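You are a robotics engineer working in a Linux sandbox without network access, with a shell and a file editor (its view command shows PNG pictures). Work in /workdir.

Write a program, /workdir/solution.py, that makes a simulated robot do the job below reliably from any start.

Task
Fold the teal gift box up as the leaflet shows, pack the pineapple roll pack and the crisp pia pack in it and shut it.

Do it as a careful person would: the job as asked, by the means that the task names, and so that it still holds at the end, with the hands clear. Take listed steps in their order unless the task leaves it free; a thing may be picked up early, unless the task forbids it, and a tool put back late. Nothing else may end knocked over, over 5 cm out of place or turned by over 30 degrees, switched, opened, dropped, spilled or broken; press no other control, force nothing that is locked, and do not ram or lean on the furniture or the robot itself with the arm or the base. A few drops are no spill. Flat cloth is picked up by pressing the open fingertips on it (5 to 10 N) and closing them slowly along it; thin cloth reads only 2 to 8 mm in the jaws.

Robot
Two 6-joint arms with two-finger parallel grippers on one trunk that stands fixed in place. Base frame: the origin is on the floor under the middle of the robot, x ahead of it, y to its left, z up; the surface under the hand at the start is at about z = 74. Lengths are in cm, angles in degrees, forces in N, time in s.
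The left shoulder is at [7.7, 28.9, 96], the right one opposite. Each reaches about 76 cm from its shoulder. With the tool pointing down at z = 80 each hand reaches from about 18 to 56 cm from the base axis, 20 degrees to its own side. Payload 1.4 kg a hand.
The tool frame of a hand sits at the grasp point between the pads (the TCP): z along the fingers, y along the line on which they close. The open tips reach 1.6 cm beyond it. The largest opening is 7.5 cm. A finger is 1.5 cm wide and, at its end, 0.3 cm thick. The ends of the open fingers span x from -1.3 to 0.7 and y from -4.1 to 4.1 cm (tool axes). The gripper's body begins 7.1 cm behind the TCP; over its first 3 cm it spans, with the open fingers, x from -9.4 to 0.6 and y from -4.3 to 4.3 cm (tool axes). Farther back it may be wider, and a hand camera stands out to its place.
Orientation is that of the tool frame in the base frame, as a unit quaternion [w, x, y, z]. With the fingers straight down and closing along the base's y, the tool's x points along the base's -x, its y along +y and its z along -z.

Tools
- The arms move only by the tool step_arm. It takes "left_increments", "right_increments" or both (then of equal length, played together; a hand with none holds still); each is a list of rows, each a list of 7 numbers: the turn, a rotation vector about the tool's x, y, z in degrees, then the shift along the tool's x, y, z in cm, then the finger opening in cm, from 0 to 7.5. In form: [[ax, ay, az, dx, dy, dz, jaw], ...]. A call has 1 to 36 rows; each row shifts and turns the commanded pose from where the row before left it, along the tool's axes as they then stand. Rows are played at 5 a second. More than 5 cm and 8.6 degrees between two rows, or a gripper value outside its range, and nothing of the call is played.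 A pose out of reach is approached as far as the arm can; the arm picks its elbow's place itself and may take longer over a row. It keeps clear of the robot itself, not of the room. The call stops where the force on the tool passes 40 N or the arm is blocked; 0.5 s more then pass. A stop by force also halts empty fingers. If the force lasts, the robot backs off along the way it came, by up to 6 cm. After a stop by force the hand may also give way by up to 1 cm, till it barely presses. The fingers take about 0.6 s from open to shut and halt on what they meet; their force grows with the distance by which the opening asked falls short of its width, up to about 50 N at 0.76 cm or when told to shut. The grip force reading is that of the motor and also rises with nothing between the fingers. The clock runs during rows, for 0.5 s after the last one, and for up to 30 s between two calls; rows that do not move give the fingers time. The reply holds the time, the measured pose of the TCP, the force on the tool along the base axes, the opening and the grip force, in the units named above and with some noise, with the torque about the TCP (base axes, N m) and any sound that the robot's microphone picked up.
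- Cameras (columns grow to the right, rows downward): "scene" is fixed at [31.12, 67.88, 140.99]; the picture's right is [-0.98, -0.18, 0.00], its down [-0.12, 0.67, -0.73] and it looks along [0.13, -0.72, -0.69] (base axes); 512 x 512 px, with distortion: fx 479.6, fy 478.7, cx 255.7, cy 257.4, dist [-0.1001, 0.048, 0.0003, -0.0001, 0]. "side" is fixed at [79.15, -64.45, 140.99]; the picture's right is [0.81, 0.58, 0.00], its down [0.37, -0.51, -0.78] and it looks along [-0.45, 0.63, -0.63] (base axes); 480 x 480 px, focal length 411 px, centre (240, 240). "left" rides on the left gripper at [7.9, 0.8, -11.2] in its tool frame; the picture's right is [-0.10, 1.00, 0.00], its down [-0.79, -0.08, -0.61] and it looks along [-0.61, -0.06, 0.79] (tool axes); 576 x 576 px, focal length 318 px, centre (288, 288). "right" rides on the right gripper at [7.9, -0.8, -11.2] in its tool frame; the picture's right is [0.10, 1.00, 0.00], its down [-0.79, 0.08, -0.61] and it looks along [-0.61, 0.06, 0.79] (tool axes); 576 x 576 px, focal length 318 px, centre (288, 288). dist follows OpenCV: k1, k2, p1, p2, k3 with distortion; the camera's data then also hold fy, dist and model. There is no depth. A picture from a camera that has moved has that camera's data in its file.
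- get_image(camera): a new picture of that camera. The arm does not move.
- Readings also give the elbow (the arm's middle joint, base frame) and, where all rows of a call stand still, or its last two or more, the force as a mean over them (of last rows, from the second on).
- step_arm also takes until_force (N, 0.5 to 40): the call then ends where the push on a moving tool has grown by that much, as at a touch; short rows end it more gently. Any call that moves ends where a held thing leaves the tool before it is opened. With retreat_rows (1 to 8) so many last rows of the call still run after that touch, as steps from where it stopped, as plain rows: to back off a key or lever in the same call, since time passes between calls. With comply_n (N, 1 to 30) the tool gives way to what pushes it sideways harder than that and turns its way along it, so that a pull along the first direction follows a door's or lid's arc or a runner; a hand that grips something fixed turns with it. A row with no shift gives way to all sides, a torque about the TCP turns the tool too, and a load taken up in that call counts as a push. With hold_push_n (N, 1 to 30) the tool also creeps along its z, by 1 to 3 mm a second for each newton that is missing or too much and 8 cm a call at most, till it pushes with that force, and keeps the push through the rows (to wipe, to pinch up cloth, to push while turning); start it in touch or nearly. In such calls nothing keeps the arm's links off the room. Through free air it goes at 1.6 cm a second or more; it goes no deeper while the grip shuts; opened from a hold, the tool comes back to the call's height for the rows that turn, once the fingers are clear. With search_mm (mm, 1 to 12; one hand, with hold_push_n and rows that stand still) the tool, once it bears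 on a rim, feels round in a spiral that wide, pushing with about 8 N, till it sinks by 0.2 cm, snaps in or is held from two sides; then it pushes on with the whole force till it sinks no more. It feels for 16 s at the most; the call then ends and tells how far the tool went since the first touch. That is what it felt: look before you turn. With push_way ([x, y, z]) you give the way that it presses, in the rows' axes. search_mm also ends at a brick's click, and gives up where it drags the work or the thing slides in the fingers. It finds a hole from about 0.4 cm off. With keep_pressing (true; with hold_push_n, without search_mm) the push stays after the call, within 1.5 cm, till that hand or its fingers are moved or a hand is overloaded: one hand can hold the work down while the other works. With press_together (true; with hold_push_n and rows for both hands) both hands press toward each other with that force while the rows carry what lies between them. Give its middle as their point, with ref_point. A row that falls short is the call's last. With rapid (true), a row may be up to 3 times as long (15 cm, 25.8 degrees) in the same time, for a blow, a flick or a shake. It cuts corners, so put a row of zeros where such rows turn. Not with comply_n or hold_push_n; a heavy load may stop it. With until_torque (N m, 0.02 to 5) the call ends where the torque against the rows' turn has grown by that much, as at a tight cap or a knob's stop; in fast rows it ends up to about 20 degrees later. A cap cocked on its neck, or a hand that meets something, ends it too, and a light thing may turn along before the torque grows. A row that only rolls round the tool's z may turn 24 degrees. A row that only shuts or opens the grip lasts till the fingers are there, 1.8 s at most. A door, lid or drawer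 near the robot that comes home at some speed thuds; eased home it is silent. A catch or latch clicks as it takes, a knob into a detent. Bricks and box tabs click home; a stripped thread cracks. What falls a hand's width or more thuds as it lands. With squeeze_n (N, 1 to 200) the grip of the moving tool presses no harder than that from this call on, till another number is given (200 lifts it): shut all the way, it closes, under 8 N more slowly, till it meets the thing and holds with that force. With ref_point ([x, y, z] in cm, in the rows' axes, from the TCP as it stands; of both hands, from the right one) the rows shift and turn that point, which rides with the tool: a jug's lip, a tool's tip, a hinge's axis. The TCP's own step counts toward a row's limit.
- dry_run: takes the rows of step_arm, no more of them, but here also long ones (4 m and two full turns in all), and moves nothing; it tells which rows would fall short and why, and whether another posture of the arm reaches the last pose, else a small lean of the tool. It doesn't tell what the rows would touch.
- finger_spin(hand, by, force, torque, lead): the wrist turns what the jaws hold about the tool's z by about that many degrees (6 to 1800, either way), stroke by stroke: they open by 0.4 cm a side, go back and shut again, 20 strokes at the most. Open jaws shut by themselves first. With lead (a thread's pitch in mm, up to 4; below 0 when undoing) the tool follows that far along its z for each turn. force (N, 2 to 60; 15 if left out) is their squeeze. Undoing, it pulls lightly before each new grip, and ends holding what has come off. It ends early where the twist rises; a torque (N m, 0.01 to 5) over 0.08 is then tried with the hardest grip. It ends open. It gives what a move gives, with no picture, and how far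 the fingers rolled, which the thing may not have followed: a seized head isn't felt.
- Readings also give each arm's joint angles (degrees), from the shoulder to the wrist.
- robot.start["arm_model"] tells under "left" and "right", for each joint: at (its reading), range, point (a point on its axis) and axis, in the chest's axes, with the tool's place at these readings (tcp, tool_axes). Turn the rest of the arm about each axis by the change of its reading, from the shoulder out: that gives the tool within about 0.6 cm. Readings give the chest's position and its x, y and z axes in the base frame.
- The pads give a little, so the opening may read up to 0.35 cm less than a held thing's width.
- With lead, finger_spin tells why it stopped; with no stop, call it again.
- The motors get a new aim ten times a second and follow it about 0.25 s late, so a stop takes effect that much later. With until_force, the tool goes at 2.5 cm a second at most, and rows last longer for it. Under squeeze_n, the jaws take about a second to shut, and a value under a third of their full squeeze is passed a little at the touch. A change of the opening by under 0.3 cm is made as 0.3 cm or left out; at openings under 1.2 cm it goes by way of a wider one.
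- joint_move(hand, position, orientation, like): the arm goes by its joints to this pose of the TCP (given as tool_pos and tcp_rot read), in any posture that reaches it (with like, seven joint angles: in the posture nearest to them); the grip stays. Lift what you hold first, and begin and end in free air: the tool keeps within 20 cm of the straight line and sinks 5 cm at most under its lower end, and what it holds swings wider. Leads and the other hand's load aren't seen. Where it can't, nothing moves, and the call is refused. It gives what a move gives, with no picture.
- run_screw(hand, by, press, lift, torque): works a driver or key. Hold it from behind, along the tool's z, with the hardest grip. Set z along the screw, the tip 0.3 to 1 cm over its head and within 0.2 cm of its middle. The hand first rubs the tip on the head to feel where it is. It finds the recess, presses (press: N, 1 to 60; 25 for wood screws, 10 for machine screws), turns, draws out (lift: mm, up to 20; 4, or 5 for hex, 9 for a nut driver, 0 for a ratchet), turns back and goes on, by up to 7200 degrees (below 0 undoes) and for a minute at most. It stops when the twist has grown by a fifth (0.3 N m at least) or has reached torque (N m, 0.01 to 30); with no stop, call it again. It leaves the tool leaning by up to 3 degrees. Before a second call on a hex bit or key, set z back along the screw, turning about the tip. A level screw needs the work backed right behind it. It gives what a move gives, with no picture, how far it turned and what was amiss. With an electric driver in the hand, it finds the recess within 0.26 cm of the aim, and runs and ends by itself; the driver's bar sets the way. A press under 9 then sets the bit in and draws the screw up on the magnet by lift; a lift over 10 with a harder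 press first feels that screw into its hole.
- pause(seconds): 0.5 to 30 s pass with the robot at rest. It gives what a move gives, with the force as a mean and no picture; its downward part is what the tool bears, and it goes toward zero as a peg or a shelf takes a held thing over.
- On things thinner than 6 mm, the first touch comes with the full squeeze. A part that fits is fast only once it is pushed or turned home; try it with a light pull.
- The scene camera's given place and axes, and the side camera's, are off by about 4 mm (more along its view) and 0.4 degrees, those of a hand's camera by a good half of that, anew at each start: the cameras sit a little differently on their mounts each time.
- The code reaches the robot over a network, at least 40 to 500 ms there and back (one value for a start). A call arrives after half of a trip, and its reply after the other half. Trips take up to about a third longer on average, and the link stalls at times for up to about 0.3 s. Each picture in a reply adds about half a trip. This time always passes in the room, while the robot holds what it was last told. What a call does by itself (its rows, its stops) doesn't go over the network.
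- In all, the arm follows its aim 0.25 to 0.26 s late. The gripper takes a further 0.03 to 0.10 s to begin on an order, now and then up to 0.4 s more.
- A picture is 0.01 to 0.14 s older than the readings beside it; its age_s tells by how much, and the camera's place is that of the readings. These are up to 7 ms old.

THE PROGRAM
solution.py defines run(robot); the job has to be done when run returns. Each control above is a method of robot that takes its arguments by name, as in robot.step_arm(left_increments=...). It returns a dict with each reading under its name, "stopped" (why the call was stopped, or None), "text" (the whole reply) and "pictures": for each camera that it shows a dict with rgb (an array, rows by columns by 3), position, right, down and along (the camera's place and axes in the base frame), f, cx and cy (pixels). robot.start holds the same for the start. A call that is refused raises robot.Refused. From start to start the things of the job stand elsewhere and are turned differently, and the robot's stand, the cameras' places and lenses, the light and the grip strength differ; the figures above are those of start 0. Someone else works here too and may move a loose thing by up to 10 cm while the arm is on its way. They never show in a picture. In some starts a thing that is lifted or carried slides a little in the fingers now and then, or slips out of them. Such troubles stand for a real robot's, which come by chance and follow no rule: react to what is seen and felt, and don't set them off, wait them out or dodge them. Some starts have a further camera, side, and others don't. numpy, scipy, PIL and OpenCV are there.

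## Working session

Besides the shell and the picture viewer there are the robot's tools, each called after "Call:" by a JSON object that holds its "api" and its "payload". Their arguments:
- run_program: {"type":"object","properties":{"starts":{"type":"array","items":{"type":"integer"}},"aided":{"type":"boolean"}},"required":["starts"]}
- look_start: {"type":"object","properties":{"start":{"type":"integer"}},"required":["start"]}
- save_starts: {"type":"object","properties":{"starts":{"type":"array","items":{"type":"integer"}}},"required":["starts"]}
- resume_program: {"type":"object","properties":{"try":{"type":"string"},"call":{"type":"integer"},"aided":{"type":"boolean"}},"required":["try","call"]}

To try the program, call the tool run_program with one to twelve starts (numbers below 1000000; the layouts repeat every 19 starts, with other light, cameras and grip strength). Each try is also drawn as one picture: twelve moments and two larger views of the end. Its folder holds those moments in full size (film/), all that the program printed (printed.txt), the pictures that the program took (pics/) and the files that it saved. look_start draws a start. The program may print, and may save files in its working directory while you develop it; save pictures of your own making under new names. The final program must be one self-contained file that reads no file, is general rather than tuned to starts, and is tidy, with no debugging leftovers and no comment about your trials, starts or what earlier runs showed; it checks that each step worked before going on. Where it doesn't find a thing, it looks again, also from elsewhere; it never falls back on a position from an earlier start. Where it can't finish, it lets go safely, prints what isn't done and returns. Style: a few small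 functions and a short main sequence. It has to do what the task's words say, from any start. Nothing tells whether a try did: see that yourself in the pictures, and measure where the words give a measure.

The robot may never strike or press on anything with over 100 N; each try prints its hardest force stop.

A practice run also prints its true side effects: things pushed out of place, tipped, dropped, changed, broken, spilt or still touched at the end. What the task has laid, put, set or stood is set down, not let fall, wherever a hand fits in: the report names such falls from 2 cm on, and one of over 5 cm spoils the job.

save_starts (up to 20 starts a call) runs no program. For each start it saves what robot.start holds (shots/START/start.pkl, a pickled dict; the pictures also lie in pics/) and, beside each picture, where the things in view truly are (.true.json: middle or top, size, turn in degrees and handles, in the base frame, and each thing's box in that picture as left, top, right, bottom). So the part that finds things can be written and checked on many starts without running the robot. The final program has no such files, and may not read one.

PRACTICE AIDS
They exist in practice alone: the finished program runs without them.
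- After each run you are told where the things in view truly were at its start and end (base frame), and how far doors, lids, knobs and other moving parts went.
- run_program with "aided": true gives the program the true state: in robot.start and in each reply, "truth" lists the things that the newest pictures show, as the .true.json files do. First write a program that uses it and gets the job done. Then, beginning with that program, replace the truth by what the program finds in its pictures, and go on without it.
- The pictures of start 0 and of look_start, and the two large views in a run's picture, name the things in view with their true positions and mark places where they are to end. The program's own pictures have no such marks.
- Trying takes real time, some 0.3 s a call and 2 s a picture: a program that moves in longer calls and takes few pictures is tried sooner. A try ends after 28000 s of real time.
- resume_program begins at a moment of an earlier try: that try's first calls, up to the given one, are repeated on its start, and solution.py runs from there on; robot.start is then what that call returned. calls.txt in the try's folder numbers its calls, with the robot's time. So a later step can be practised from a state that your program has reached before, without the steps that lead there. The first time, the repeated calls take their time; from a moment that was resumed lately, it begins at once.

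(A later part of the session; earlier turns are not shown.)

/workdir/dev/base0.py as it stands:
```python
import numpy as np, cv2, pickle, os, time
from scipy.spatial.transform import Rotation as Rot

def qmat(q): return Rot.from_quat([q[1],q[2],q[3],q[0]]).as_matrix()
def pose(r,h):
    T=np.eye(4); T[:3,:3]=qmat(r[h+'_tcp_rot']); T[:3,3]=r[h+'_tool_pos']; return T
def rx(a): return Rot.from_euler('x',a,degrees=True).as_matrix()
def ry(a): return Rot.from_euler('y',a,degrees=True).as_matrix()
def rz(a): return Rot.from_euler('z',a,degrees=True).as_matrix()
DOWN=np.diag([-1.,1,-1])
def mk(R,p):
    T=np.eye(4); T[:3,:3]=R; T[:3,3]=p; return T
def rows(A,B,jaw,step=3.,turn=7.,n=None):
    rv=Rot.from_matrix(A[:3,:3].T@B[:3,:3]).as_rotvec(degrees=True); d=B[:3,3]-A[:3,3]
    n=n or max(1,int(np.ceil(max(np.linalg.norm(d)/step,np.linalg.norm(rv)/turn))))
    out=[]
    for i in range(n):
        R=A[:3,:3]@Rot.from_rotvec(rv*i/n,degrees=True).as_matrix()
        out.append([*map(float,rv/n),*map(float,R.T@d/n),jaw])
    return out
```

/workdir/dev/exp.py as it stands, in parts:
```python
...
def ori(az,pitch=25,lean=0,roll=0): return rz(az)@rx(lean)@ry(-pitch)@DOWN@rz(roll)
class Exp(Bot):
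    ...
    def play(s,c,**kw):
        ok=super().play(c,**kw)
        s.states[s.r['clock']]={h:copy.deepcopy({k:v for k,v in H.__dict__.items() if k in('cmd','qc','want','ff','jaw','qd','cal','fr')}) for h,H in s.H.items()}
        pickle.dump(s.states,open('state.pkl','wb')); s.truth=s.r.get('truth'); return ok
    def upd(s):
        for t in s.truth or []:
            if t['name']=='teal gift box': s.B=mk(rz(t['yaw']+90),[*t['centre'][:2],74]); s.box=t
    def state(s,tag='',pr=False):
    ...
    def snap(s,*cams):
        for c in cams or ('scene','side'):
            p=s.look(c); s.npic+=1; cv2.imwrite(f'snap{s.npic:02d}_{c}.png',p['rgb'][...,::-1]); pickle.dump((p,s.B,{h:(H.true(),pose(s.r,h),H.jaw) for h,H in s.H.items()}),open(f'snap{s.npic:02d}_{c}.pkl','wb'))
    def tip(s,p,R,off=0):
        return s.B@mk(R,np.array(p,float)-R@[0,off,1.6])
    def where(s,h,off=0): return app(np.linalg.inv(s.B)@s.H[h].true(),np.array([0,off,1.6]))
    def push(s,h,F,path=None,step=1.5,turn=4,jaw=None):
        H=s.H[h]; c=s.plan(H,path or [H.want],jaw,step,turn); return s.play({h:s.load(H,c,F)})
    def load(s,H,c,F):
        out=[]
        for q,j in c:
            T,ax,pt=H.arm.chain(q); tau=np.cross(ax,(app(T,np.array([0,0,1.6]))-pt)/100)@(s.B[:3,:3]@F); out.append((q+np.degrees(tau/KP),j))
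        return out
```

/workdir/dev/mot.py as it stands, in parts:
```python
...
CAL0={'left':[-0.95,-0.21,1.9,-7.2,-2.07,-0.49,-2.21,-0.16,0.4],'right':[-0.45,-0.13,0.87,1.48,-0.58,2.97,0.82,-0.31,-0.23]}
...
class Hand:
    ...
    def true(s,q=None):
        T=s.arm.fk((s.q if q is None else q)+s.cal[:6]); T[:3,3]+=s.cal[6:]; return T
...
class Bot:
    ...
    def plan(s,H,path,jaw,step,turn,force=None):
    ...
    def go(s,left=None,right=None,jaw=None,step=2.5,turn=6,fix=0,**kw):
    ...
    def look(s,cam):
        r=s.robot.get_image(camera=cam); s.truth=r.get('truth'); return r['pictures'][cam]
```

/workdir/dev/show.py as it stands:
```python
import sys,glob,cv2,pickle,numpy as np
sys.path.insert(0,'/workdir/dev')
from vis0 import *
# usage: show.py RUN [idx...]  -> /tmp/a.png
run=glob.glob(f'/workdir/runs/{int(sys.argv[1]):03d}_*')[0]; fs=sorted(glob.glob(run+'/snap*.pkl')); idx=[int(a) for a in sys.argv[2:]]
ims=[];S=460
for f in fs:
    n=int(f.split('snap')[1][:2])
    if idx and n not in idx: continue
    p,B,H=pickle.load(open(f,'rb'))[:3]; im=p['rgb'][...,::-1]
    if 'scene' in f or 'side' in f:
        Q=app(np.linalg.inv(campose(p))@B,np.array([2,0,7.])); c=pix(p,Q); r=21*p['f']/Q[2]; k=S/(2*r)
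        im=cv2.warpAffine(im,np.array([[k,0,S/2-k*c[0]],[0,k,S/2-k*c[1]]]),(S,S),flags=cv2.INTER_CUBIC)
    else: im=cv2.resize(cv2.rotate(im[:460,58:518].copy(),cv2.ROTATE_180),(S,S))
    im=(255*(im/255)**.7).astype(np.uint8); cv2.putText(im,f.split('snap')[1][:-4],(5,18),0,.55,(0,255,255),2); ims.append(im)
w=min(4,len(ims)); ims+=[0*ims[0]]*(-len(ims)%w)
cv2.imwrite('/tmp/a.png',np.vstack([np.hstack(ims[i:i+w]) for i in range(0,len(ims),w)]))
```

```bash
cd /workdir; cat runs/012*/log.txt | head -12; python3 dev/show.py 12 1 2; cat runs/012*/calls.txt | cut -c1-100 | head; ls runs/012*/ runs/012*/film
```

```text
left want [29.71 -0.65 77.81] err [-0.21 -0.09 -0.05] 0.6 F [0.8, -0.4, 1.9] w 7.51 t 5.0
right want [46.65 -7.42 76.69] err [ 0.07 -0.29  0.07] 1.1 F [0.4, -0.1, 1.0] w 7.51 t 5.0
left want [30.1  -0.56 76.71] err [-0.35  0.05  0.33] 0.7 F [-4.6, 4.8, 8.2] w 7.48 t 7.3
left want [31.85 -0.16 77.69] err [-0.33 -0.01 -0.3 ] 1.7 F [0.0, -0.7, -2.3] w 7.51 t 10.1
# 10.1 10 ([40.7, -2.6, 74.2], 13.0, 0) 
left want [33.    0.11 79.94] err [-0.05 -0.13 -0.16] 0.5 F [-0.8, 0.3, -3.0] w 7.51 t 12.6
# 12.6 40 ([40.7, -2.6, 74.2], 13.0, 0) 
left want [36.53  0.92 81.56] err [ 0.02 -0.04  0.01] 0.5 F [-2.8, 2.1, 0.6] w 7.51 t 14.9
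# 14.9 in ([40.7, -2.6, 74.2], 13.0, 0) 
left want [32.51 -0.01 78.66] err [-0.15  0.07  0.  ] 0.4 F [0.9, -0.1, 1.7] w 7.51 t 17.1
# 17.1   out ([40.7, -2.6, 74.2], 13.0, 0) 
left want [38.79  1.44 81.02] err [ 0.08 -0.1   0.2 ] 0.4 F [-3.3, 2.8, 1.2] w 7.51 t 20.6
1 5.0 s step_arm
2 6.2 s step_arm
3 7.3 s step_arm
4 10.1 s step_arm
5 12.6 s step_arm
6 14.9 s step_arm
7 14.9 s get_image
8 17.1 s step_arm
9 20.6 s step_arm
10 22.7 s step_arm
runs/012_start0/:
calls.txt
film
film.png
log.txt
pics
printed.txt
snap01_side.pkl
snap01_side.png
snap02_side.pkl
snap02_side.png
snap03_side.pkl
snap03_side.png
snap04_scene.pkl
snap04_scene.png
solution.py
state.pkl

runs/012_start0/film:
00_0s.png
01_5s.png
02_10s.png
03_10s.png
04_17s.png
05_23s.png
06_28s.png
07_35s.png
08_42s.png
09_42s.png
10_42s.png
11_42s.png
```

View /tmp/a.png

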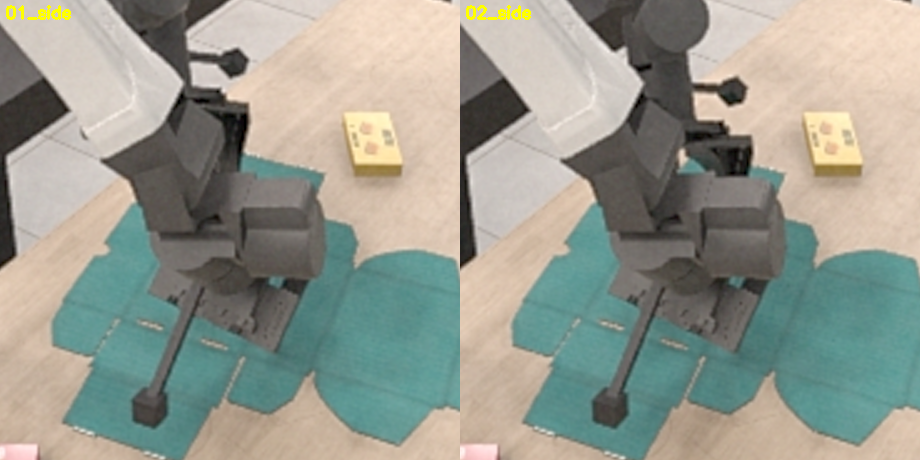

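```bash
cd /workdir; cat > solution.py <<'E'
import sys; sys.path.insert(0,'/workdir/dev')
from exp import *
def run(robot):
    b=Exp(robot,parent='012'); b.upd()
    for pitch,lean in ((0,0),(0,12),(0,25),(0,40),(12,0),(12,12),(12,25),(25,0),(25,12),(25,25),(25,40),(40,12)):
        R=ori(-90,pitch,lean); y=3.5
        T=lambda x,z: b.tip([x,y,z],R,-3.75)
        b.go(left=[T(-12.8,1.2)]); b.push('left',[0,0,-2],[T(-12.8,.1)],step=.6); z=b.where('left',-3.75)[2]; f0=b.r['left_contact_force']
        b.push('left',[4,0,-2],[T(-11.8,.1)],step=.3); w=b.where('left',-3.75); f=b.r['left_contact_force']
        b.push('left',[4,0,-.5],[T(-11.7,1.2)],step=.3); w2=b.where('left',-3.75); b.state()
        print(pitch,lean,'z %.2f'%z,f0[2],'push',w[[0,2]],f[0],f[2],'up',w2[[0,2]],b.ang.get('F'))
        b.go(left=[T(-12.8,1.2)])
E
```

```text
(no output)
```

Call:
{"api": "resume_program", "payload": {"try": "012_start0", "call": 2, "aided": true}}

```text
start 0: the program ran to its end; ended at 86 s after 60 calls; force stops 0; side effects: gift mailer is still touched; gift mailer back is still touched; picture: runs/013_start0/film.png
truly, at the start (base frame, cm): teal gift box middle [40.6, -2.6, 74.1], turned -77.0 degrees; pineapple roll pack middle [43.1, 26.3, 74.9], turned -55.0 degrees; teal gift box inside top [41.0, -2.5, 74.3], turned -77.0 degrees; crisp pia pack middle [38.5, -33.0, 74.9], turned 35.0 degrees; teal gift box right front ear middle [34.4, -14.9, 74.1], turned to -0.0 degrees (shut 90.0, open 0.0); teal gift box left front ear middle [29.7, 5.8, 74.1], turned to -0.0 degrees (shut 90.0, open 0.0); teal gift box left wall top middle [37.3, 11.8, 74.1], turned to 0.0 degrees (shut 90.0, open 0.0); teal gift box right outer wall middle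 [43.1, -13.7, 74.1], turned to -0.0 degrees (shut 90.0, open 0.0); teal gift box left outer wall middle [38.1, 8.5, 74.1], turned to -0.0 degrees (shut 90.0, open 0.0); teal gift box left inner wall middle [36.6, 15.0, 74.1], turned to 0.0 degrees (shut 90.0, open 0.0); teal gift box right wall top middle [43.9, -17.0, 74.1], turned to 0.0 degrees (shut 90.0, open 0.0); teal gift box right inner wall middle [44.6, -20.3, 74.1], turned to 0.0 degrees (shut 90.0, open 0.0); teal gift box front wall middle [31.9, -4.6, 74.1], turned to 0.0 degrees (shut 90.0, open 0.0); teal gift box right back ear middle [51.6, -11.0, 74.1], turned to 0.0 degrees (shut 90.0, open 0.0); teal gift box left back ear middle [46.9, 9.7, 74.1], turned to 0.0 degrees (shut 90.0, open 0.0); teal gift box back wall middle [49.4, -0.6, 74.1], turned to -0.0 degrees (shut 90.0, open 0.0)
truly, at the end (base frame, cm): teal gift box middle [41.8, -1.7, 74.1], turned -82.0 degrees; pineapple roll pack middle [43.1, 26.3, 74.9], turned -55.0 degrees; teal gift box inside top [42.2, -1.7, 74.3], turned -82.0 degrees; crisp pia pack middle [38.5, -33.0, 74.9], turned 35.0 degrees; teal gift box front wall middle [33.0, -3.0, 74.1], turned to -0.0 degrees (shut 90.0, open 0.0); teal gift box right back ear middle [52.1, -11.0, 74.2], turned to 0.0 degrees (shut 90.0, open 0.0); teal gift box right outer wall middle [43.5, -13.0, 74.2], turned to 0.0 degrees (shut 90.0, open 0.0); teal gift box left front ear middle [31.6, 7.5, 74.2], turned to 0.0 degrees (shut 90.0, open 0.0); teal gift box back wall middle [50.7, -0.4, 74.1], turned to -0.0 degrees (shut 90.0, open 0.0); teal gift box right wall top middle [44.0, -16.4, 74.2], turned to -0.0 degrees (shut 90.0, open 0.0); teal gift box right inner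 wall middle [44.5, -19.7, 74.2], turned to -0.0 degrees (shut 90.0, open 0.0); teal gift box left outer wall middle [40.2, 9.5, 74.2], turned to 0.0 degrees (shut 90.0, open 0.0); teal gift box right lid wing middle [60.9, -8.5, 74.2], turned to 0.0 degrees (shut 90.0, open 0.0); teal gift box right front ear middle [34.6, -13.5, 74.2], turned to 0.0 degrees (shut 90.0, open 0.0); teal gift box lid middle [59.4, 0.8, 74.2], turned to 0.0 degrees (shut 90.0, open 0.0); teal gift box left wall top middle [39.7, 12.9, 74.2], turned to -0.0 degrees (shut 90.0, open 0.0)
truly, parts that move: teal gift box right front ear turns from 90 (shut) to 0 (open) degrees: -0 at the start, -0 to -0 on the way, 0 at the end; teal gift box left front ear turns from 90 (shut) to 0 (open) degrees: -0 at the start, -0 to -0 on the way, 0 at the end; teal gift box left wall top turns from 90 (shut) to 0 (open) degrees: 0 at the start, 0 to 0 on the way, -0 at the end; teal gift box right outer wall turns from 90 (shut) to 0 (open) degrees: -0 at the start, -0 to -0 on the way, 0 at the end; teal gift box left outer wall turns from 90 (shut) to 0 (open) degrees: -0 at the start, -0 to -0 on the way, 0 at the end; teal gift box left inner wall turns from 90 (shut) to 0 (open) degrees: 0 at the start, 0 to 0 on the way, 0 at the end; teal gift box right wall top turns from 90 (shut) to 0 (open) degrees: 0 at the start, 0 to 0 on the way, -0 at the end; teal gift box right inner wall turns from 90 (shut) to 0 (open) degrees: 0 at the start, 0 to 0 on the way, -0 at the end
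resume 6.2 6.2
!! None ['left hand out of reach, approached as far as the arm can: row 1 (row 1: the arm would meet the other arm; short by 1.8 cm and 3.0 degrees)']
!! None ['left hand out of reach, approached as far as the arm can: row 1 (row 1: the arm would meet the other arm; short by 3.9 cm and 3.0 degrees)']
0 0 z -0.18 0.8 push [-12.55  -0.23] -3.9 2.1 up [-12.44  -0.26] -0.0
!! None ['left hand out of reach, approached as far as the arm can: row 1 (row 1: the arm would meet the other arm; short by 2.0 cm and 2.0 degrees)']
0 12 z -0.23 8.0 push [-11.33  -0.25] -6.6 4.1 up [-11.04  -0.06] 1.3
0 25 z -0.12 7.1 push [-11.1  -0.1] -4.8 5.1 up [-10.79   0.11] 2.6
0 40 z 0.01 6.7 push [-11.7   0. ] -8.4 8.7 up [-10.56   0.42] 0.7
12 0 z -0.05 7.2 push [-10.71  -0.21] -7.6 3.8 up [-10.1    0.23] 0.4
12 12 z -0.12 10.5 push [-10.95  -0.12] -5.5 4.5 up [-9.53  0.69] 0.3
12 25 z 0.01 6.9 push [-12.12  -0.02] -9.2 9.7 up [-9.76  0.75] 0.1
25 0 z 0.07 10.1 push [-10.58  -0.09] -6.7 4.9 up [-9.25  0.76] 0.1
25 12 z 0.05 10.8 push [-12.18  -0.  ] -10.0 9.6 up [-9.37  0.86] -0.0
25 25 z 0.13 11.5 push [-12.2    0.13] -12.4 15.9 up [-9.61  0.88] -0.0
25 40 z 0.24 11.8 push [-11.8    0.27] -12.9 14.2 up [-10.15   0.93] 0.0
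40 12 z 0.23 14.5 push [-12.16   0.23] -9.7 14.2 up [-9.41  0.89] -0.0
```

```bash
cd /workdir; cat > solution.py <<'E'
import sys; sys.path.insert(0,'/workdir/dev')
from exp import *
def run(robot):
    b=Exp(robot); H=b.L
    b.go(right=mk(DOWN,[30,-30,95]))
    for pitch,l0,sq,F,top in ((5,1.5,4,8,8),(5,0,4,8,8),(5,3,4,8,8),(5,-1,4,8,8),(25,1.5,4,8,8),(25,3,4,8,8),(25,1.5,7,8,8),(40,1.5,4,8,8),(15,1.5,4,8,35)):
        b.look('scene'); b.upd(); y=3.5
        def T(z,lean,w=7.5): 
            R=ori(-90,pitch,lean); return b.B@mk(R,np.array([-5.1,y,z])-R@[.6,w/2,1.6])
        def push(path,jaw,step=.5,turn=2,**k): b.play({'left':b.load(H,b.plan(H,path,jaw,step,turn),[0,0,-F])},**k)
        b.go(left=[T(1.5,l0)],jaw=7.5,squeeze_n=200); b.go(left=[T(.2,l0)],step=.5); push([T(.1,l0)],7.5); f0=b.r['left_contact_force']; z=b.where('left',3.75),b.where('left',-3.75)
        push([T(.1,l0,6.75)],0,squeeze_n=sq); w=b.r['left_width']
        push([T(.1,-top,6.75 if top<20 else 6.5)],0); b.state()
        print(pitch,l0,sq,'z',z[0][[0,2]],z[1][[0,2]],f0[2],'w',w,b.r['left_width'],b.r['left_gripper_force'],'F',b.ang.get('F'),b.r['left_contact_force'])
        if top>20: b.snap('side')
        b.go(left=[T(.8,-top)],jaw=7.5,squeeze_n=200); b.state('',top>20)
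E
```

```text
(no output)
```

Call:
{"api": "run_program", "payload": {"starts": [0], "aided": true}}

```text
start 0: the program ran to its end; ended at 76 s after 65 calls; force stops 0; side effects: none; picture: runs/014_start0/film.png
truly, at the start (base frame, cm): teal gift box middle [40.6, -2.6, 74.1], turned -77.0 degrees; pineapple roll pack middle [43.1, 26.3, 74.9], turned -55.0 degrees; teal gift box inside top [41.0, -2.5, 74.3], turned -77.0 degrees; crisp pia pack middle [38.5, -33.0, 74.9], turned 35.0 degrees; teal gift box right front ear middle [34.4, -14.9, 74.1], turned to -0.0 degrees (shut 90.0, open 0.0); teal gift box left front ear middle [29.7, 5.8, 74.1], turned to -0.0 degrees (shut 90.0, open 0.0); teal gift box left wall top middle [37.3, 11.8, 74.1], turned to 0.0 degrees (shut 90.0, open 0.0); teal gift box right outer wall middle [43.1, -13.7, 74.1], turned to -0.0 degrees (shut 90.0, open 0.0); teal gift box left outer wall middle [38.1, 8.5, 74.1], turned to -0.0 degrees (shut 90.0, open 0.0); teal gift box left inner wall middle [36.6, 15.0, 74.1], turned to 0.0 degrees (shut 90.0, open 0.0); teal gift box right wall top middle [43.9, -17.0, 74.1], turned to 0.0 degrees (shut 90.0, open 0.0); teal gift box right inner wall middle [44.6, -20.3, 74.1], turned to 0.0 degrees (shut 90.0, open 0.0); teal gift box front wall middle [31.9, -4.6, 74.1], turned to 0.0 degrees (shut 90.0, open 0.0); teal gift box right back ear middle [51.6, -11.0, 74.1], turned to 0.0 degrees (shut 90.0, open 0.0); teal gift box left back ear middle [46.9, 9.7, 74.1], turned to 0.0 degrees (shut 90.0, open 0.0); teal gift box back wall middle [49.4, -0.6, 74.1], turned to -0.0 degrees (shut 90.0, open 0.0)
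truly, at the end (base frame, cm): teal gift box middle [41.5, -2.8, 74.2], turned -77.0 degrees; pineapple roll pack middle [43.1, 26.3, 74.9], turned -55.0 degrees; teal gift box inside top [41.9, -2.7, 74.3], turned -77.0 degrees; crisp pia pack middle [38.5, -33.0, 74.9], turned 35.0 degrees; teal gift box front wall middle [32.8, -4.8, 74.2], turned to 0.0 degrees (shut 90.0, open 0.0); teal gift box left front ear middle [30.5, 5.5, 74.2], turned to 0.0 degrees (shut 90.0, open 0.0); teal gift box left outer wall middle [38.9, 8.3, 74.2], turned to 0.0 degrees (shut 90.0, open 0.0); teal gift box left wall top middle [38.1, 11.6, 74.2], turned to 0.0 degrees (shut 90.0, open 0.0); teal gift box right front ear middle [35.3, -15.2, 74.2], turned to 0.1 degrees (shut 90.0, open 0.0); teal gift box left inner wall middle [37.4, 14.8, 74.2], turned to 0.0 degrees (shut 90.0, open 0.0); teal gift box back wall middle [50.2, -0.8, 74.2], turned to -0.0 degrees (shut 90.0, open 0.0); teal gift box right outer wall middle [44.1, -13.9, 74.2], turned to 0.0 degrees (shut 90.0, open 0.0); teal gift box left back ear middle [47.7, 9.5, 74.2], turned to 0.0 degrees (shut 90.0, open 0.0); teal gift box right wall top middle [44.8, -17.2, 74.2], turned to 0.0 degrees (shut 90.0, open 0.0); teal gift box right back ear middle [52.5, -11.2, 74.2], turned to 0.0 degrees (shut 90.0, open 0.0); teal gift box right inner wall middle [45.6, -20.5, 74.2], turned to 0.0 degrees (shut 90.0, open 0.0)
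truly, parts that move: teal gift box right front ear turns from 90 (shut) to 0 (open) degrees: -0 at the start, -0 to 0.1 on the way, 0.1 at the end; teal gift box left front ear turns from 90 (shut) to 0 (open) degrees: -0 at the start, -0 to -0 on the way, 0 at the end; teal gift box left wall top turns from 90 (shut) to 0 (open) degrees: 0 at the start, 0 to 0 on the way, 0 at the end; teal gift box right outer wall turns from 90 (shut) to 0 (open) degrees: -0 at the start, -0 to 0.1 on the way, 0 at the end; teal gift box left outer wall turns from 90 (shut) to 0 (open) degrees: -0 at the start, -0 to 0.1 on the way, 0 at the end; teal gift box left inner wall turns from 90 (shut) to 0 (open) degrees: 0 at the start, 0 to 0 on the way, 0 at the end; teal gift box right wall top turns from 90 (shut) to 0 (open) degrees: 0 at the start, 0 to 0 on the way, 0 at the end; teal gift box right inner wall turns from 90 (shut) to 0 (open) degrees: 0 at the start, 0 to 0 on the way, 0 at the end
5 1.5 4 z [-5.1  -0.02] [-12.6   -0.25] 10.8 w 6.99 6.97 2.8 F 9.9 [-5.8, 2.6, 6.8]
5 0 4 z [-5.15 -0.03] [-12.65  -0.09] 8.9 w 5.7 2.89 0.1 F 0.0 [-3.5, 3.1, 4.9]
5 3 4 z [-5.27  0.15] [-12.76  -0.27] 13.5 w 5.97 5.75 3.4 F 10.6 [-6.1, 2.5, 7.9]
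5 -1 4 z [-5.12 -0.05] [-12.62   0.01] 10.1 w 6.24 3.43 0.0 F 0.0 [-2.7, 3.3, 6.6]
25 1.5 4 z [-5.21  0.15] [-12.71   0.01] 9.2 w 6.64 5.94 0.0 F 0.0 [-3.8, 0.4, 7.7]
25 3 4 z [-5.2   0.32] [-12.69  -0.07] 13.2 w 6.37 6.35 3.7 F 11.0 [-5.6, 2.1, 6.6]
25 1.5 7 z [-5.11  0.16] [-12.61  -0.07] 11.6 w 7.05 4.7 0.1 F 0.3 [-3.6, 1.7, 7.5]
40 1.5 4 z [-5.11  0.29] [-12.61   0.12] 10.4 w 6.94 5.83 0.0 F 0.0 [-3.5, 1.6, 7.9]
15 1.5 4 z [-5.2   0.08] [-12.69  -0.15] 10.2 w 6.99 1.24 0.1 F 0.0 [-7.3, 3.2, 4.4]
76.4  ([41.5, -2.8, 74.2], 13.0, 0)
```

```bash
cd /workdir; cat > solution.py <<'E'
import sys; sys.path.insert(0,'/workdir/dev')
from exp import *
def run(robot):
    b=Exp(robot); H=b.L
    b.go(right=mk(DOWN,[30,-30,95]))
    for pitch,l0,sq,F,top in ((5,1.3,4,16,6),(5,2.5,4,16,6),(5,4,4,16,6),(25,1.3,4,16,6),(25,2.5,4,16,6),(25,4,4,16,6),(40,2.5,4,16,6),(40,4,4,16,6),(25,2.5,7,16,6),(15,3,5,16,35)):
        b.look('scene'); b.upd(); y=3.5
        def T(z,lean,w=7.5): 
            R=ori(-90,pitch,lean); return b.B@mk(R,np.array([-5.0,y,z])-R@[.6,w/2,1.6])
        def push(path,jaw,step=.5,turn=2,**k): b.play({'left':b.load(H,b.plan(H,path,jaw,step,turn),[0,0,-F])},**k)
        b.go(left=[T(1.5,l0)],jaw=7.5,squeeze_n=200); b.go(left=[T(.3,l0)],step=.5); push([T(.1,l0)],7.5); f0=b.r['left_contact_force']; z=b.where('left',3.75),b.where('left',-3.75)
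        push([T(.1,-1.5,6.85)],0,turn=.5,squeeze_n=sq); w=b.r['left_width']
        push([T(.1,-top,6.85 if top<20 else 6.6)],0); b.state()
        print(pitch,l0,sq,'z',z[0][[0,2]],z[1][[0,2]],f0[2],'w',w,b.r['left_width'],b.r['left_gripper_force'],'F',b.ang.get('F'),b.r['left_contact_force'])
        if top>20: b.snap('side')
        b.go(left=[T(.8,-top)],jaw=7.5,squeeze_n=200); b.state('',top>20)
E
```

```text
(no output)
```

Call:
{"api": "run_program", "payload": {"starts": [0], "aided": true}}

```text
start 0: the program ran to its end; ended at 97 s after 72 calls; force stops 0; side effects: none; picture: runs/015_start0/film.png
truly, at the start (base frame, cm): teal gift box middle [40.6, -2.6, 74.1], turned -77.0 degrees; pineapple roll pack middle [43.1, 26.3, 74.9], turned -55.0 degrees; teal gift box inside top [41.0, -2.5, 74.3], turned -77.0 degrees; crisp pia pack middle [38.5, -33.0, 74.9], turned 35.0 degrees; teal gift box right front ear middle [34.4, -14.9, 74.1], turned to -0.0 degrees (shut 90.0, open 0.0); teal gift box left front ear middle [29.7, 5.8, 74.1], turned to -0.0 degrees (shut 90.0, open 0.0); teal gift box left wall top middle [37.3, 11.8, 74.1], turned to 0.0 degrees (shut 90.0, open 0.0); teal gift box right outer wall middle [43.1, -13.7, 74.1], turned to -0.0 degrees (shut 90.0, open 0.0); teal gift box left outer wall middle [38.1, 8.5, 74.1], turned to -0.0 degrees (shut 90.0, open 0.0); teal gift box left inner wall middle [36.6, 15.0, 74.1], turned to 0.0 degrees (shut 90.0, open 0.0); teal gift box right wall top middle [43.9, -17.0, 74.1], turned to 0.0 degrees (shut 90.0, open 0.0); teal gift box right inner wall middle [44.6, -20.3, 74.1], turned to 0.0 degrees (shut 90.0, open 0.0); teal gift box front wall middle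 [31.9, -4.6, 74.1], turned to 0.0 degrees (shut 90.0, open 0.0); teal gift box right back ear middle [51.6, -11.0, 74.1], turned to 0.0 degrees (shut 90.0, open 0.0); teal gift box left back ear middle [46.9, 9.7, 74.1], turned to 0.0 degrees (shut 90.0, open 0.0); teal gift box back wall middle [49.4, -0.6, 74.1], turned to -0.0 degrees (shut 90.0, open 0.0)
truly, at the end (base frame, cm): teal gift box middle [41.1, -2.7, 74.2], turned -77.0 degrees; pineapple roll pack middle [43.1, 26.3, 74.9], turned -55.0 degrees; teal gift box inside top [41.5, -2.6, 74.3], turned -77.0 degrees; crisp pia pack middle [38.5, -33.0, 74.9], turned 35.0 degrees; teal gift box front wall middle [32.5, -4.7, 74.4], turned to 5.5 degrees (shut 90.0, open 0.0); teal gift box left front ear middle [30.2, 5.6, 74.4], turned to 0.1 degrees (shut 90.0, open 0.0); teal gift box left outer wall middle [38.6, 8.4, 74.2], turned to 0.0 degrees (shut 90.0, open 0.0); teal gift box left wall top middle [37.8, 11.7, 74.2], turned to -0.0 degrees (shut 90.0, open 0.0); teal gift box right front ear middle [35.0, -15.1, 74.4], turned to 0.0 degrees (shut 90.0, open 0.0); teal gift box left inner wall middle [37.0, 14.9, 74.2], turned to -0.0 degrees (shut 90.0, open 0.0); teal gift box right outer wall middle [43.7, -13.8, 74.2], turned to 0.0 degrees (shut 90.0, open 0.0); teal gift box back wall middle [49.9, -0.7, 74.2], turned to -0.1 degrees (shut 90.0, open 0.0); teal gift box left back ear middle [47.3, 9.6, 74.2], turned to 0.1 degrees (shut 90.0, open 0.0); teal gift box right wall top middle [44.5, -17.1, 74.2], turned to -0.0 degrees (shut 90.0, open 0.0); teal gift box right back ear middle [52.1, -11.1, 74.2], turned to 0.0 degrees (shut 90.0, open 0.0); teal gift box right inner wall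 middle [45.2, -20.4, 74.2], turned to -0.0 degrees (shut 90.0, open 0.0)
truly, parts that move: teal gift box right front ear turns from 90 (shut) to 0 (open) degrees: -0 at the start, -0 to -0 on the way, 0 at the end; teal gift box left front ear turns from 90 (shut) to 0 (open) degrees: -0 at the start, -0 to 0.1 on the way, 0.1 at the end; teal gift box left wall top turns from 90 (shut) to 0 (open) degrees: 0 at the start, 0 to 0 on the way, -0 at the end; teal gift box right outer wall turns from 90 (shut) to 0 (open) degrees: -0 at the start, -0 to 0.2 on the way, 0 at the end; teal gift box left outer wall turns from 90 (shut) to 0 (open) degrees: -0 at the start, -0 to 0.1 on the way, 0 at the end; teal gift box left inner wall turns from 90 (shut) to 0 (open) degrees: 0 at the start, 0 to 0 on the way, -0 at the end; teal gift box right wall top turns from 90 (shut) to 0 (open) degrees: 0 at the start, 0 to 0 on the way, -0 at the end; teal gift box right inner wall turns from 90 (shut) to 0 (open) degrees: 0 at the start, 0 to 0 on the way, -0 at the end
5 1.3 4 z [-5.05 -0.07] [-12.55  -0.29] 16.3 w 6.72 6.7 6.1 F 7.4 [-6.5, 2.3, 14.7]
5 2.5 4 z [-5.23  0.01] [-12.72  -0.28] 17.9 w 6.1 6.1 7.0 F 7.8 [-6.5, 2.9, 15.0]
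5 4 4 z [-5.42  0.18] [-12.9   -0.27] 18.0 w 6.18 6.18 4.3 F 8.1 [-5.5, 2.9, 14.8]
25 1.3 4 z [-5.13  0.13] [-12.63  -0.01] 21.0 w 6.89 6.86 3.5 F 7.8 [-6.0, 2.2, 18.0]
25 2.5 4 z [-5.18  0.19] [-12.67  -0.11] 20.2 w 6.97 6.94 3.6 F 8.9 [-6.2, 1.3, 17.2]
25 4 4 z [-5.18  0.4 ] [-12.66  -0.11] 21.3 w 5.59 5.27 15.5 F 9.1 [-5.9, 2.1, 17.2]
40 2.5 4 z [-5.15  0.24] [-12.65  -0.03] 19.6 w 6.91 6.89 2.6 F 8.5 [-7.1, 3.2, 19.5]
40 4 4 z [-4.97  0.48] [-12.45  -0.04] 21.7 w 5.94 5.67 6.1 F 7.9 [-6.5, 2.7, 19.0]
25 2.5 7 z [-5.16  0.21] [-12.65  -0.1 ] 18.8 w 6.83 6.8 8.9 F 8.2 [-6.5, 2.4, 16.8]
15 3 5 z [-5.35  0.13] [-12.84  -0.19] 18.6 w 6.26 2.86 0.0 F 5.1 [-7.8, 2.7, 12.5]
97.2  ([41.1, -2.7, 74.2], 13.0, 0) F=6
```

```bash
cd /workdir
cat >> dev/exp.py <<'E'
def pry(b,h,E,d,az,L,pitch=20,top=35,sq=4,sq2=8,turn=5,F=16,l0=1.7,gap=.7,snap=False):
    H=b.H[h]; d=np.array([*d,0.]); s=np.sign((rz(az)@[0,1,0])@d); A=np.array([*E,0.])+d*(gap-7.5)
    def T(z,lift,w=7.5):
        R=ori(az,pitch,s*lift); return b.B@mk(R,A+[0,0,z]-R@[.6,-s*w/2,1.6])
    def push(path,jaw,step=.5,turn=2,**k): b.play({h:b.load(H,b.plan(H,path,jaw,step,turn),[0,0,-F])},**k)
    b.go(**{h:[T(6,-l0),T(1.5,-l0)]},jaw=7.5,squeeze_n=200); b.go(**{h:[T(.3,-l0)]},step=.5); push([T(.1,-l0)],7.5)
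    dz=b.where(h,-s*3.75)[2]-b.where(h,s*3.75)[2]
    push([T(.1,1.5,7.5-gap)],0,turn=.5,squeeze_n=sq); w=b.r[h+'_width']
    push([T(.1,top,7.3-gap)],0,turn=turn,squeeze_n=sq2)
    print(h,E,'dz %.2f'%dz,'w',w,b.r[h+'_width'],b.r[h+'_gripper_force'],end=' '); b.state('',1)
    if snap: b.snap('side')
    b.go(**{h:[T(.3,top,7.3-gap)]},jaw=7.5,squeeze_n=200); b.go(**{h:[T(2,top),T(8,top/2)]}); b.state('  out',1)
E
cat > solution.py <<'E'
import sys; sys.path.insert(0,'/workdir/dev')
from exp import *
def run(robot):
    b=Exp(robot); H=b.L
    b.go(right=mk(DOWN,[30,-30,95]))
    def up(): b.look('side'); b.upd()
    up(); pry(b,'left',(-11.85,3.5),(-1,0),-90,6,sq2=8,turn=5,snap=True)
    up(); pry(b,'left',(0,20.85),(0,1),0,6,sq2=8,turn=2,snap=True)
    up(); pry(b,'left',(18.7,12.35),(0,1),0,5,pitch=30,sq2=8,turn=5,snap=True)
    b.go(left=mk(DOWN,[30,30,95]))
    up(); pry(b,'right',(0,-20.85),(0,-1),0,6,sq2=12,turn=5,top=45)
    up(); pry(b,'right',(8.1,-13.4),(0,-1),0,5,sq2=4,turn=5,top=45)
    b.go(right=mk(DOWN,[30,-30,95])); b.snap('scene')
E
```

```text
(no output)
```

Call:
{"api": "run_program", "payload": {"starts": [0], "aided": true}}

```text
start 0: the program ran to its end; ended at 85 s after 47 calls; force stops 1, the hardest at 43 N; side effects: none; picture: runs/016_start0/film.png
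truly, at the start (base frame, cm): teal gift box middle [40.6, -2.6, 74.1], turned -77.0 degrees; pineapple roll pack middle [43.1, 26.3, 74.9], turned -55.0 degrees; teal gift box inside top [41.0, -2.5, 74.3], turned -77.0 degrees; crisp pia pack middle [38.5, -33.0, 74.9], turned 35.0 degrees; teal gift box right front ear middle [34.4, -14.9, 74.1], turned to -0.0 degrees (shut 90.0, open 0.0); teal gift box left front ear middle [29.7, 5.8, 74.1], turned to -0.0 degrees (shut 90.0, open 0.0); teal gift box left wall top middle [37.3, 11.8, 74.1], turned to 0.0 degrees (shut 90.0, open 0.0); teal gift box right outer wall middle [43.1, -13.7, 74.1], turned to -0.0 degrees (shut 90.0, open 0.0); teal gift box left outer wall middle [38.1, 8.5, 74.1], turned to -0.0 degrees (shut 90.0, open 0.0); teal gift box left inner wall middle [36.6, 15.0, 74.1], turned to 0.0 degrees (shut 90.0, open 0.0); teal gift box right wall top middle [43.9, -17.0, 74.1], turned to 0.0 degrees (shut 90.0, open 0.0); teal gift box right inner wall middle [44.6, -20.3, 74.1], turned to 0.0 degrees (shut 90.0, open 0.0); teal gift box front wall middle [31.9, -4.6, 74.1], turned to 0.0 degrees (shut 90.0, open 0.0); teal gift box right back ear middle [51.6, -11.0, 74.1], turned to 0.0 degrees (shut 90.0, open 0.0); teal gift box left back ear middle [46.9, 9.7, 74.1], turned to 0.0 degrees (shut 90.0, open 0.0); teal gift box back wall middle [49.4, -0.6, 74.1], turned to -0.0 degrees (shut 90.0, open 0.0)
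truly, at the end (base frame, cm): teal gift box middle [38.9, 0.4, 74.2], turned -73.0 degrees; pineapple roll pack middle [43.1, 26.3, 74.9], turned -55.0 degrees; teal gift box inside top [39.2, 0.5, 74.3], turned -73.0 degrees; crisp pia pack middle [38.5, -33.0, 74.9], turned 35.0 degrees; teal gift box left inner wall middle [33.6, 17.7, 74.7], turned to 10.2 degrees (shut 90.0, open 0.0); teal gift box left wall top middle [34.5, 14.5, 74.1], turned to 0.0 degrees (shut 90.0, open 0.0); teal gift box right front ear middle [33.6, -12.3, 74.6], turned to 0.0 degrees (shut 90.0, open 0.0); teal gift box right inner wall middle [44.2, -16.9, 74.2], turned to -0.0 degrees (shut 90.0, open 0.0); teal gift box left outer wall middle [35.5, 11.3, 74.2], turned to -0.0 degrees (shut 90.0, open 0.0); teal gift box right wall top middle [43.2, -13.8, 74.2], turned to 0.3 degrees (shut 90.0, open 0.0); teal gift box left front ear middle [27.4, 8.0, 74.6], turned to 0.0 degrees (shut 90.0, open 0.0); teal gift box left back ear middle [44.2, 13.1, 74.2], turned to 0.1 degrees (shut 90.0, open 0.0); teal gift box right outer wall middle [42.2, -10.5, 74.2], turned to 0.0 degrees (shut 90.0, open 0.0); teal gift box front wall middle [30.4, -2.2, 74.7], turned to 9.6 degrees (shut 90.0, open 0.0); teal gift box left lid wing middle [53.1, 14.6, 74.4], turned to 5.3 degrees (shut 90.0, open 0.0); teal gift box right back ear middle [50.4, -7.2, 74.2], turned to 0.0 degrees (shut 90.0, open 0.0)
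truly, parts that move: teal gift box right front ear turns from 90 (shut) to 0 (open) degrees: -0 at the start, -0 to -0 on the way, 0 at the end; teal gift box left front ear turns from 90 (shut) to 0 (open) degrees: -0 at the start, -0 to -0 on the way, 0 at the end; teal gift box left wall top turns from 90 (shut) to 0 (open) degrees: 0 at the start, 0 to 6 on the way, 0 at the end; teal gift box right outer wall turns from 90 (shut) to 0 (open) degrees: -0 at the start, -0 to 0.1 on the way, 0 at the end; teal gift box left outer wall turns from 90 (shut) to 0 (open) degrees: -0 at the start, -0.1 to 0.1 on the way, -0 at the end; teal gift box left inner wall turns from 90 (shut) to 0 (open) degrees: 0 at the start, 0 to 32.2 on the way, 10.2 at the end; teal gift box right wall top turns from 90 (shut) to 0 (open) degrees: 0 at the start, 0 to 0.3 on the way, 0.3 at the end; teal gift box right inner wall turns from 90 (shut) to 0 (open) degrees: 0 at the start, -0.1 to 0 on the way, -0 at the end
eft [57.75  9.12 76.73] 23.79510858548607 [ 29.25  98.72  20.1   95.2  125.97  32.02]
unreachable left [57.8   8.89 76.95] 26.20969283809246 [ 30.35 102.28  20.1   95.2  129.62  32.34]
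unreachable left [57.86  8.67 77.16] 28.198519708709263 [ 31.37 105.63  20.1   95.2  133.17  32.86]
unreachable left [57.91  8.44 77.37] 29.986996578780307 [ 32.33 108.72  20.1   95.2  136.62  33.61]
!! stopped in row 9 (left hand): the force on the tool passed its limit at 43 N (the readings are from after the stop); the commanded pose is now the measured one ['stops so far: 1, the hardest at 43 N', 'stopped in row 9 (left hand): the force on the tool passed its limit at 43 N (the readings are from after the stop); the commanded pose is now the measured one']
left (18.7, 12.35) dz 0.23 w 6.21 5.64 0.0 44.2  ([41.8, -2.8, 74.2], 12.0, 0) LI=10 LW=6
unreachable left [57.91  8.44 77.57] 29.864448638531655 [ 32.33 108.61  20.1   95.2  136.62  33.6 ]
!! stopped in row 8 (left hand): the arm was blocked (hand on something outside); the commanded pose is now the measured one ['stops so far: 2, the hardest at 43 N', 'stopped in row 8 (left hand): the arm was blocked (hand on something outside); the commanded pose is now the measured one']
unreachable left [57.83  8.8  79.53] 28.737917978309643 [ 32.08 106.48  20.1   95.2  136.64  33.27]
unreachable left [57.75  9.12 81.27] 26.09006831741876 [ 30.87 100.99  20.1   95.2  132.4   32.35]
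unreachable left [57.68  9.43 83.  ] 23.811772995794414 [ 29.55  94.71  20.1   95.2  127.99  31.77]
unreachable left [57.61  9.74 84.74] 21.47182170220847 [ 28.12  87.69  20.1   95.2  123.42  31.49]
!! stopped in row 7 (left hand): the arm was blocked (hand on something outside); the commanded pose is now the measured one ['left hand out of reach, approached as far as the arm can: row 6 (row 6: joint 4 at its end (1 is at the shoulder); short by 1.0 cm and 3.0 degrees)', 'stops so far: 3, the hardest at 43 N', 'stopped in row 7 (left hand): the arm was blocked (hand on something outside); the commanded pose is now the measured one']
49.6   out ([39.2, 0.2, 74.2], 16.0, 0) LI=10 LW=4
unreachable left [55.77 11.09 85.42] 10.742414962624563 [ 27.16  80.44  20.1   89.46 121.14  30.59]
right (0, -20.85) dz 0.16 w 4.7 0.0 0.0 64.8  ([38.7, -0.2, 74.2], 17.0, 0) F=10 LI=10
67.7   out ([38.8, 0.5, 74.2], 17.0, 0) F=10 LI=10
right (8.1, -13.4) dz 0.34 w 4.43 0.0 31.4 77.9  ([38.9, 0.3, 74.2], 17.0, 0) F=10 LW=5
81.2   out ([38.9, 0.4, 74.2], 17.0, 0) F=10 LW=5
```

```bash
cd /workdir; grep -v unreach runs/016*/printed.txt | cut -c1-150| head -8; grep -m3 unreach runs/016*/printed.txt; python3 - <<'E'
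import sys; sys.path.insert(0,'dev')
from mot import *
st=pickle.load(open('shots/0/start.pkl','rb')); A=Arm(st,'left'); print(A.at); print(A.rng.T); print(A.pt); print(A.ax); print(A.T0)
E
python3 dev/show.py 16 1 2 3
```

```text
left (-11.85, 3.5) dz 0.22 w 6.4 0.0 37.8 15.4  ([40.7, -2.6, 74.2], 13.0, 0) F=11
18.2   out ([41.5, -2.5, 74.2], 13.0, 0) F=10
left (0, 20.85) dz 0.17 w 6.4 5.81 5.6 31.2  ([41.5, -2.6, 74.2], 13.0, 0) F=10 LT=6 LI=32
34.1   out ([41.6, -2.8, 74.2], 13.0, 0) F=10 LI=10
!! stopped in row 9 (left hand): the force on the tool passed its limit at 43 N (the readings are from after the stop); the commanded pose is now the 
left (18.7, 12.35) dz 0.23 w 6.21 5.64 0.0 44.2  ([41.8, -2.8, 74.2], 12.0, 0) LI=10 LW=6
!! stopped in row 8 (left hand): the arm was blocked (hand on something outside); the commanded pose is now the measured one ['stops so far: 2, the ha
!! stopped in row 7 (left hand): the arm was blocked (hand on something outside); the commanded pose is now the measured one ['left hand out of reach,
unreachable left [57.65  9.57 76.3 ] 1.036474278488119 [ 26.86  83.31  20.1   65.03 118.39  32.05]
unreachable left [57.7   9.34 76.52] 17.21907481211549 [ 28.08  85.01  20.1   75.75 122.23  32.15]
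unreachable left [57.75  9.12 76.73] 23.79510858548607 [ 29.25  98.72  20.1   95.2  125.97  32.02]
[32.31 17.87 90.86 72.62 89.5  31.62]
[[-148.  -88.    2.  -88.    2. -118.]
 [ 173.  118.  175.   88.  178.  118.]]
[[  5.99  30.    91.9 ]
 [  7.68  28.93  95.99]
 [ 14.53  24.6  121.12]
 [ 35.76  11.16 118.93]
 [ 38.95   9.15 111.44]
 [ 35.53  11.28 108.  ]]
[[ 0.    0.   -1.  ]
 [ 0.53  0.85  0.  ]
 [ 0.53  0.85  0.  ]
 [ 0.53  0.85  0.  ]
 [ 0.84 -0.53 -0.02]
 [ 0.02 -0.01  1.  ]]
[[-1.    0.01 -0.02 30.81]
 [ 0.01  1.    0.01 11.4 ]
 [ 0.02  0.   -1.   95.02]
 [ 0.    0.    0.    1.  ]]
```

View /tmp/a.png

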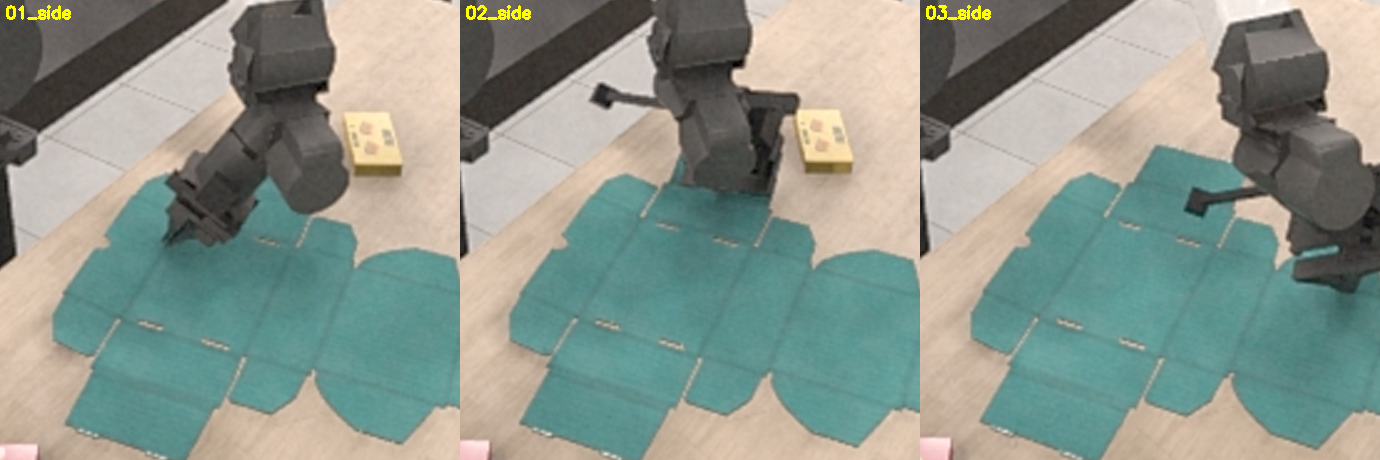

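```bash
cd /workdir; cat > solution.py <<'E'
import sys; sys.path.insert(0,'/workdir/dev')
from exp import *
def run(robot):
    b=Exp(robot)
    for H in b.H.values(): H.cal[:]=0; H.want=H.true()
    def tip(p,R): return mk(R,np.array(p)-R@[0,0,1.6])
    first=True
    for name,RL,RR,d,jaw in (('face45',ori(-90,45),ori(90,45),(0,1,0),0),('face25',ori(-90,25),ori(90,25),(0,1,0),0),('face0',ori(-90,0),ori(90,0),(0,1,0),0),('side',ori(0,25),ori(0,25),(0,1,0),0),('side open',ori(0,25),ori(0,25),(0,1,0),7.5),('lean30',ori(0,25,-30),ori(0,25,30),(0,1,0),0),('T',ori(0,25,-30),ori(90,45),(0,1,0),0),('stag',ori(-90,25,30),ori(90,42),(-1,0,0),3)):
        d=np.array(d,float); c=np.array([36,0,85.])
        b.go(left=tip(c+[0,15,0],RL),right=tip(c-[0,15,0],RR),jaw=jaw,step=4,turn=8)
        b.go(left=tip(c+12*d,RL),right=tip(c-12*d,RR),jaw=jaw,step=4,turn=8)
        r=robot.dry_run(left_increments=rows(b.L.cmd,tip(c,RL),jaw,n=24),right_increments=rows(b.R.cmd,tip(c,RR),jaw,n=24))
        t=r['text']
        print(name,t[:600] if first else t[:130].replace('\n',' ')); first=False
E
```

```text
(no output)
```

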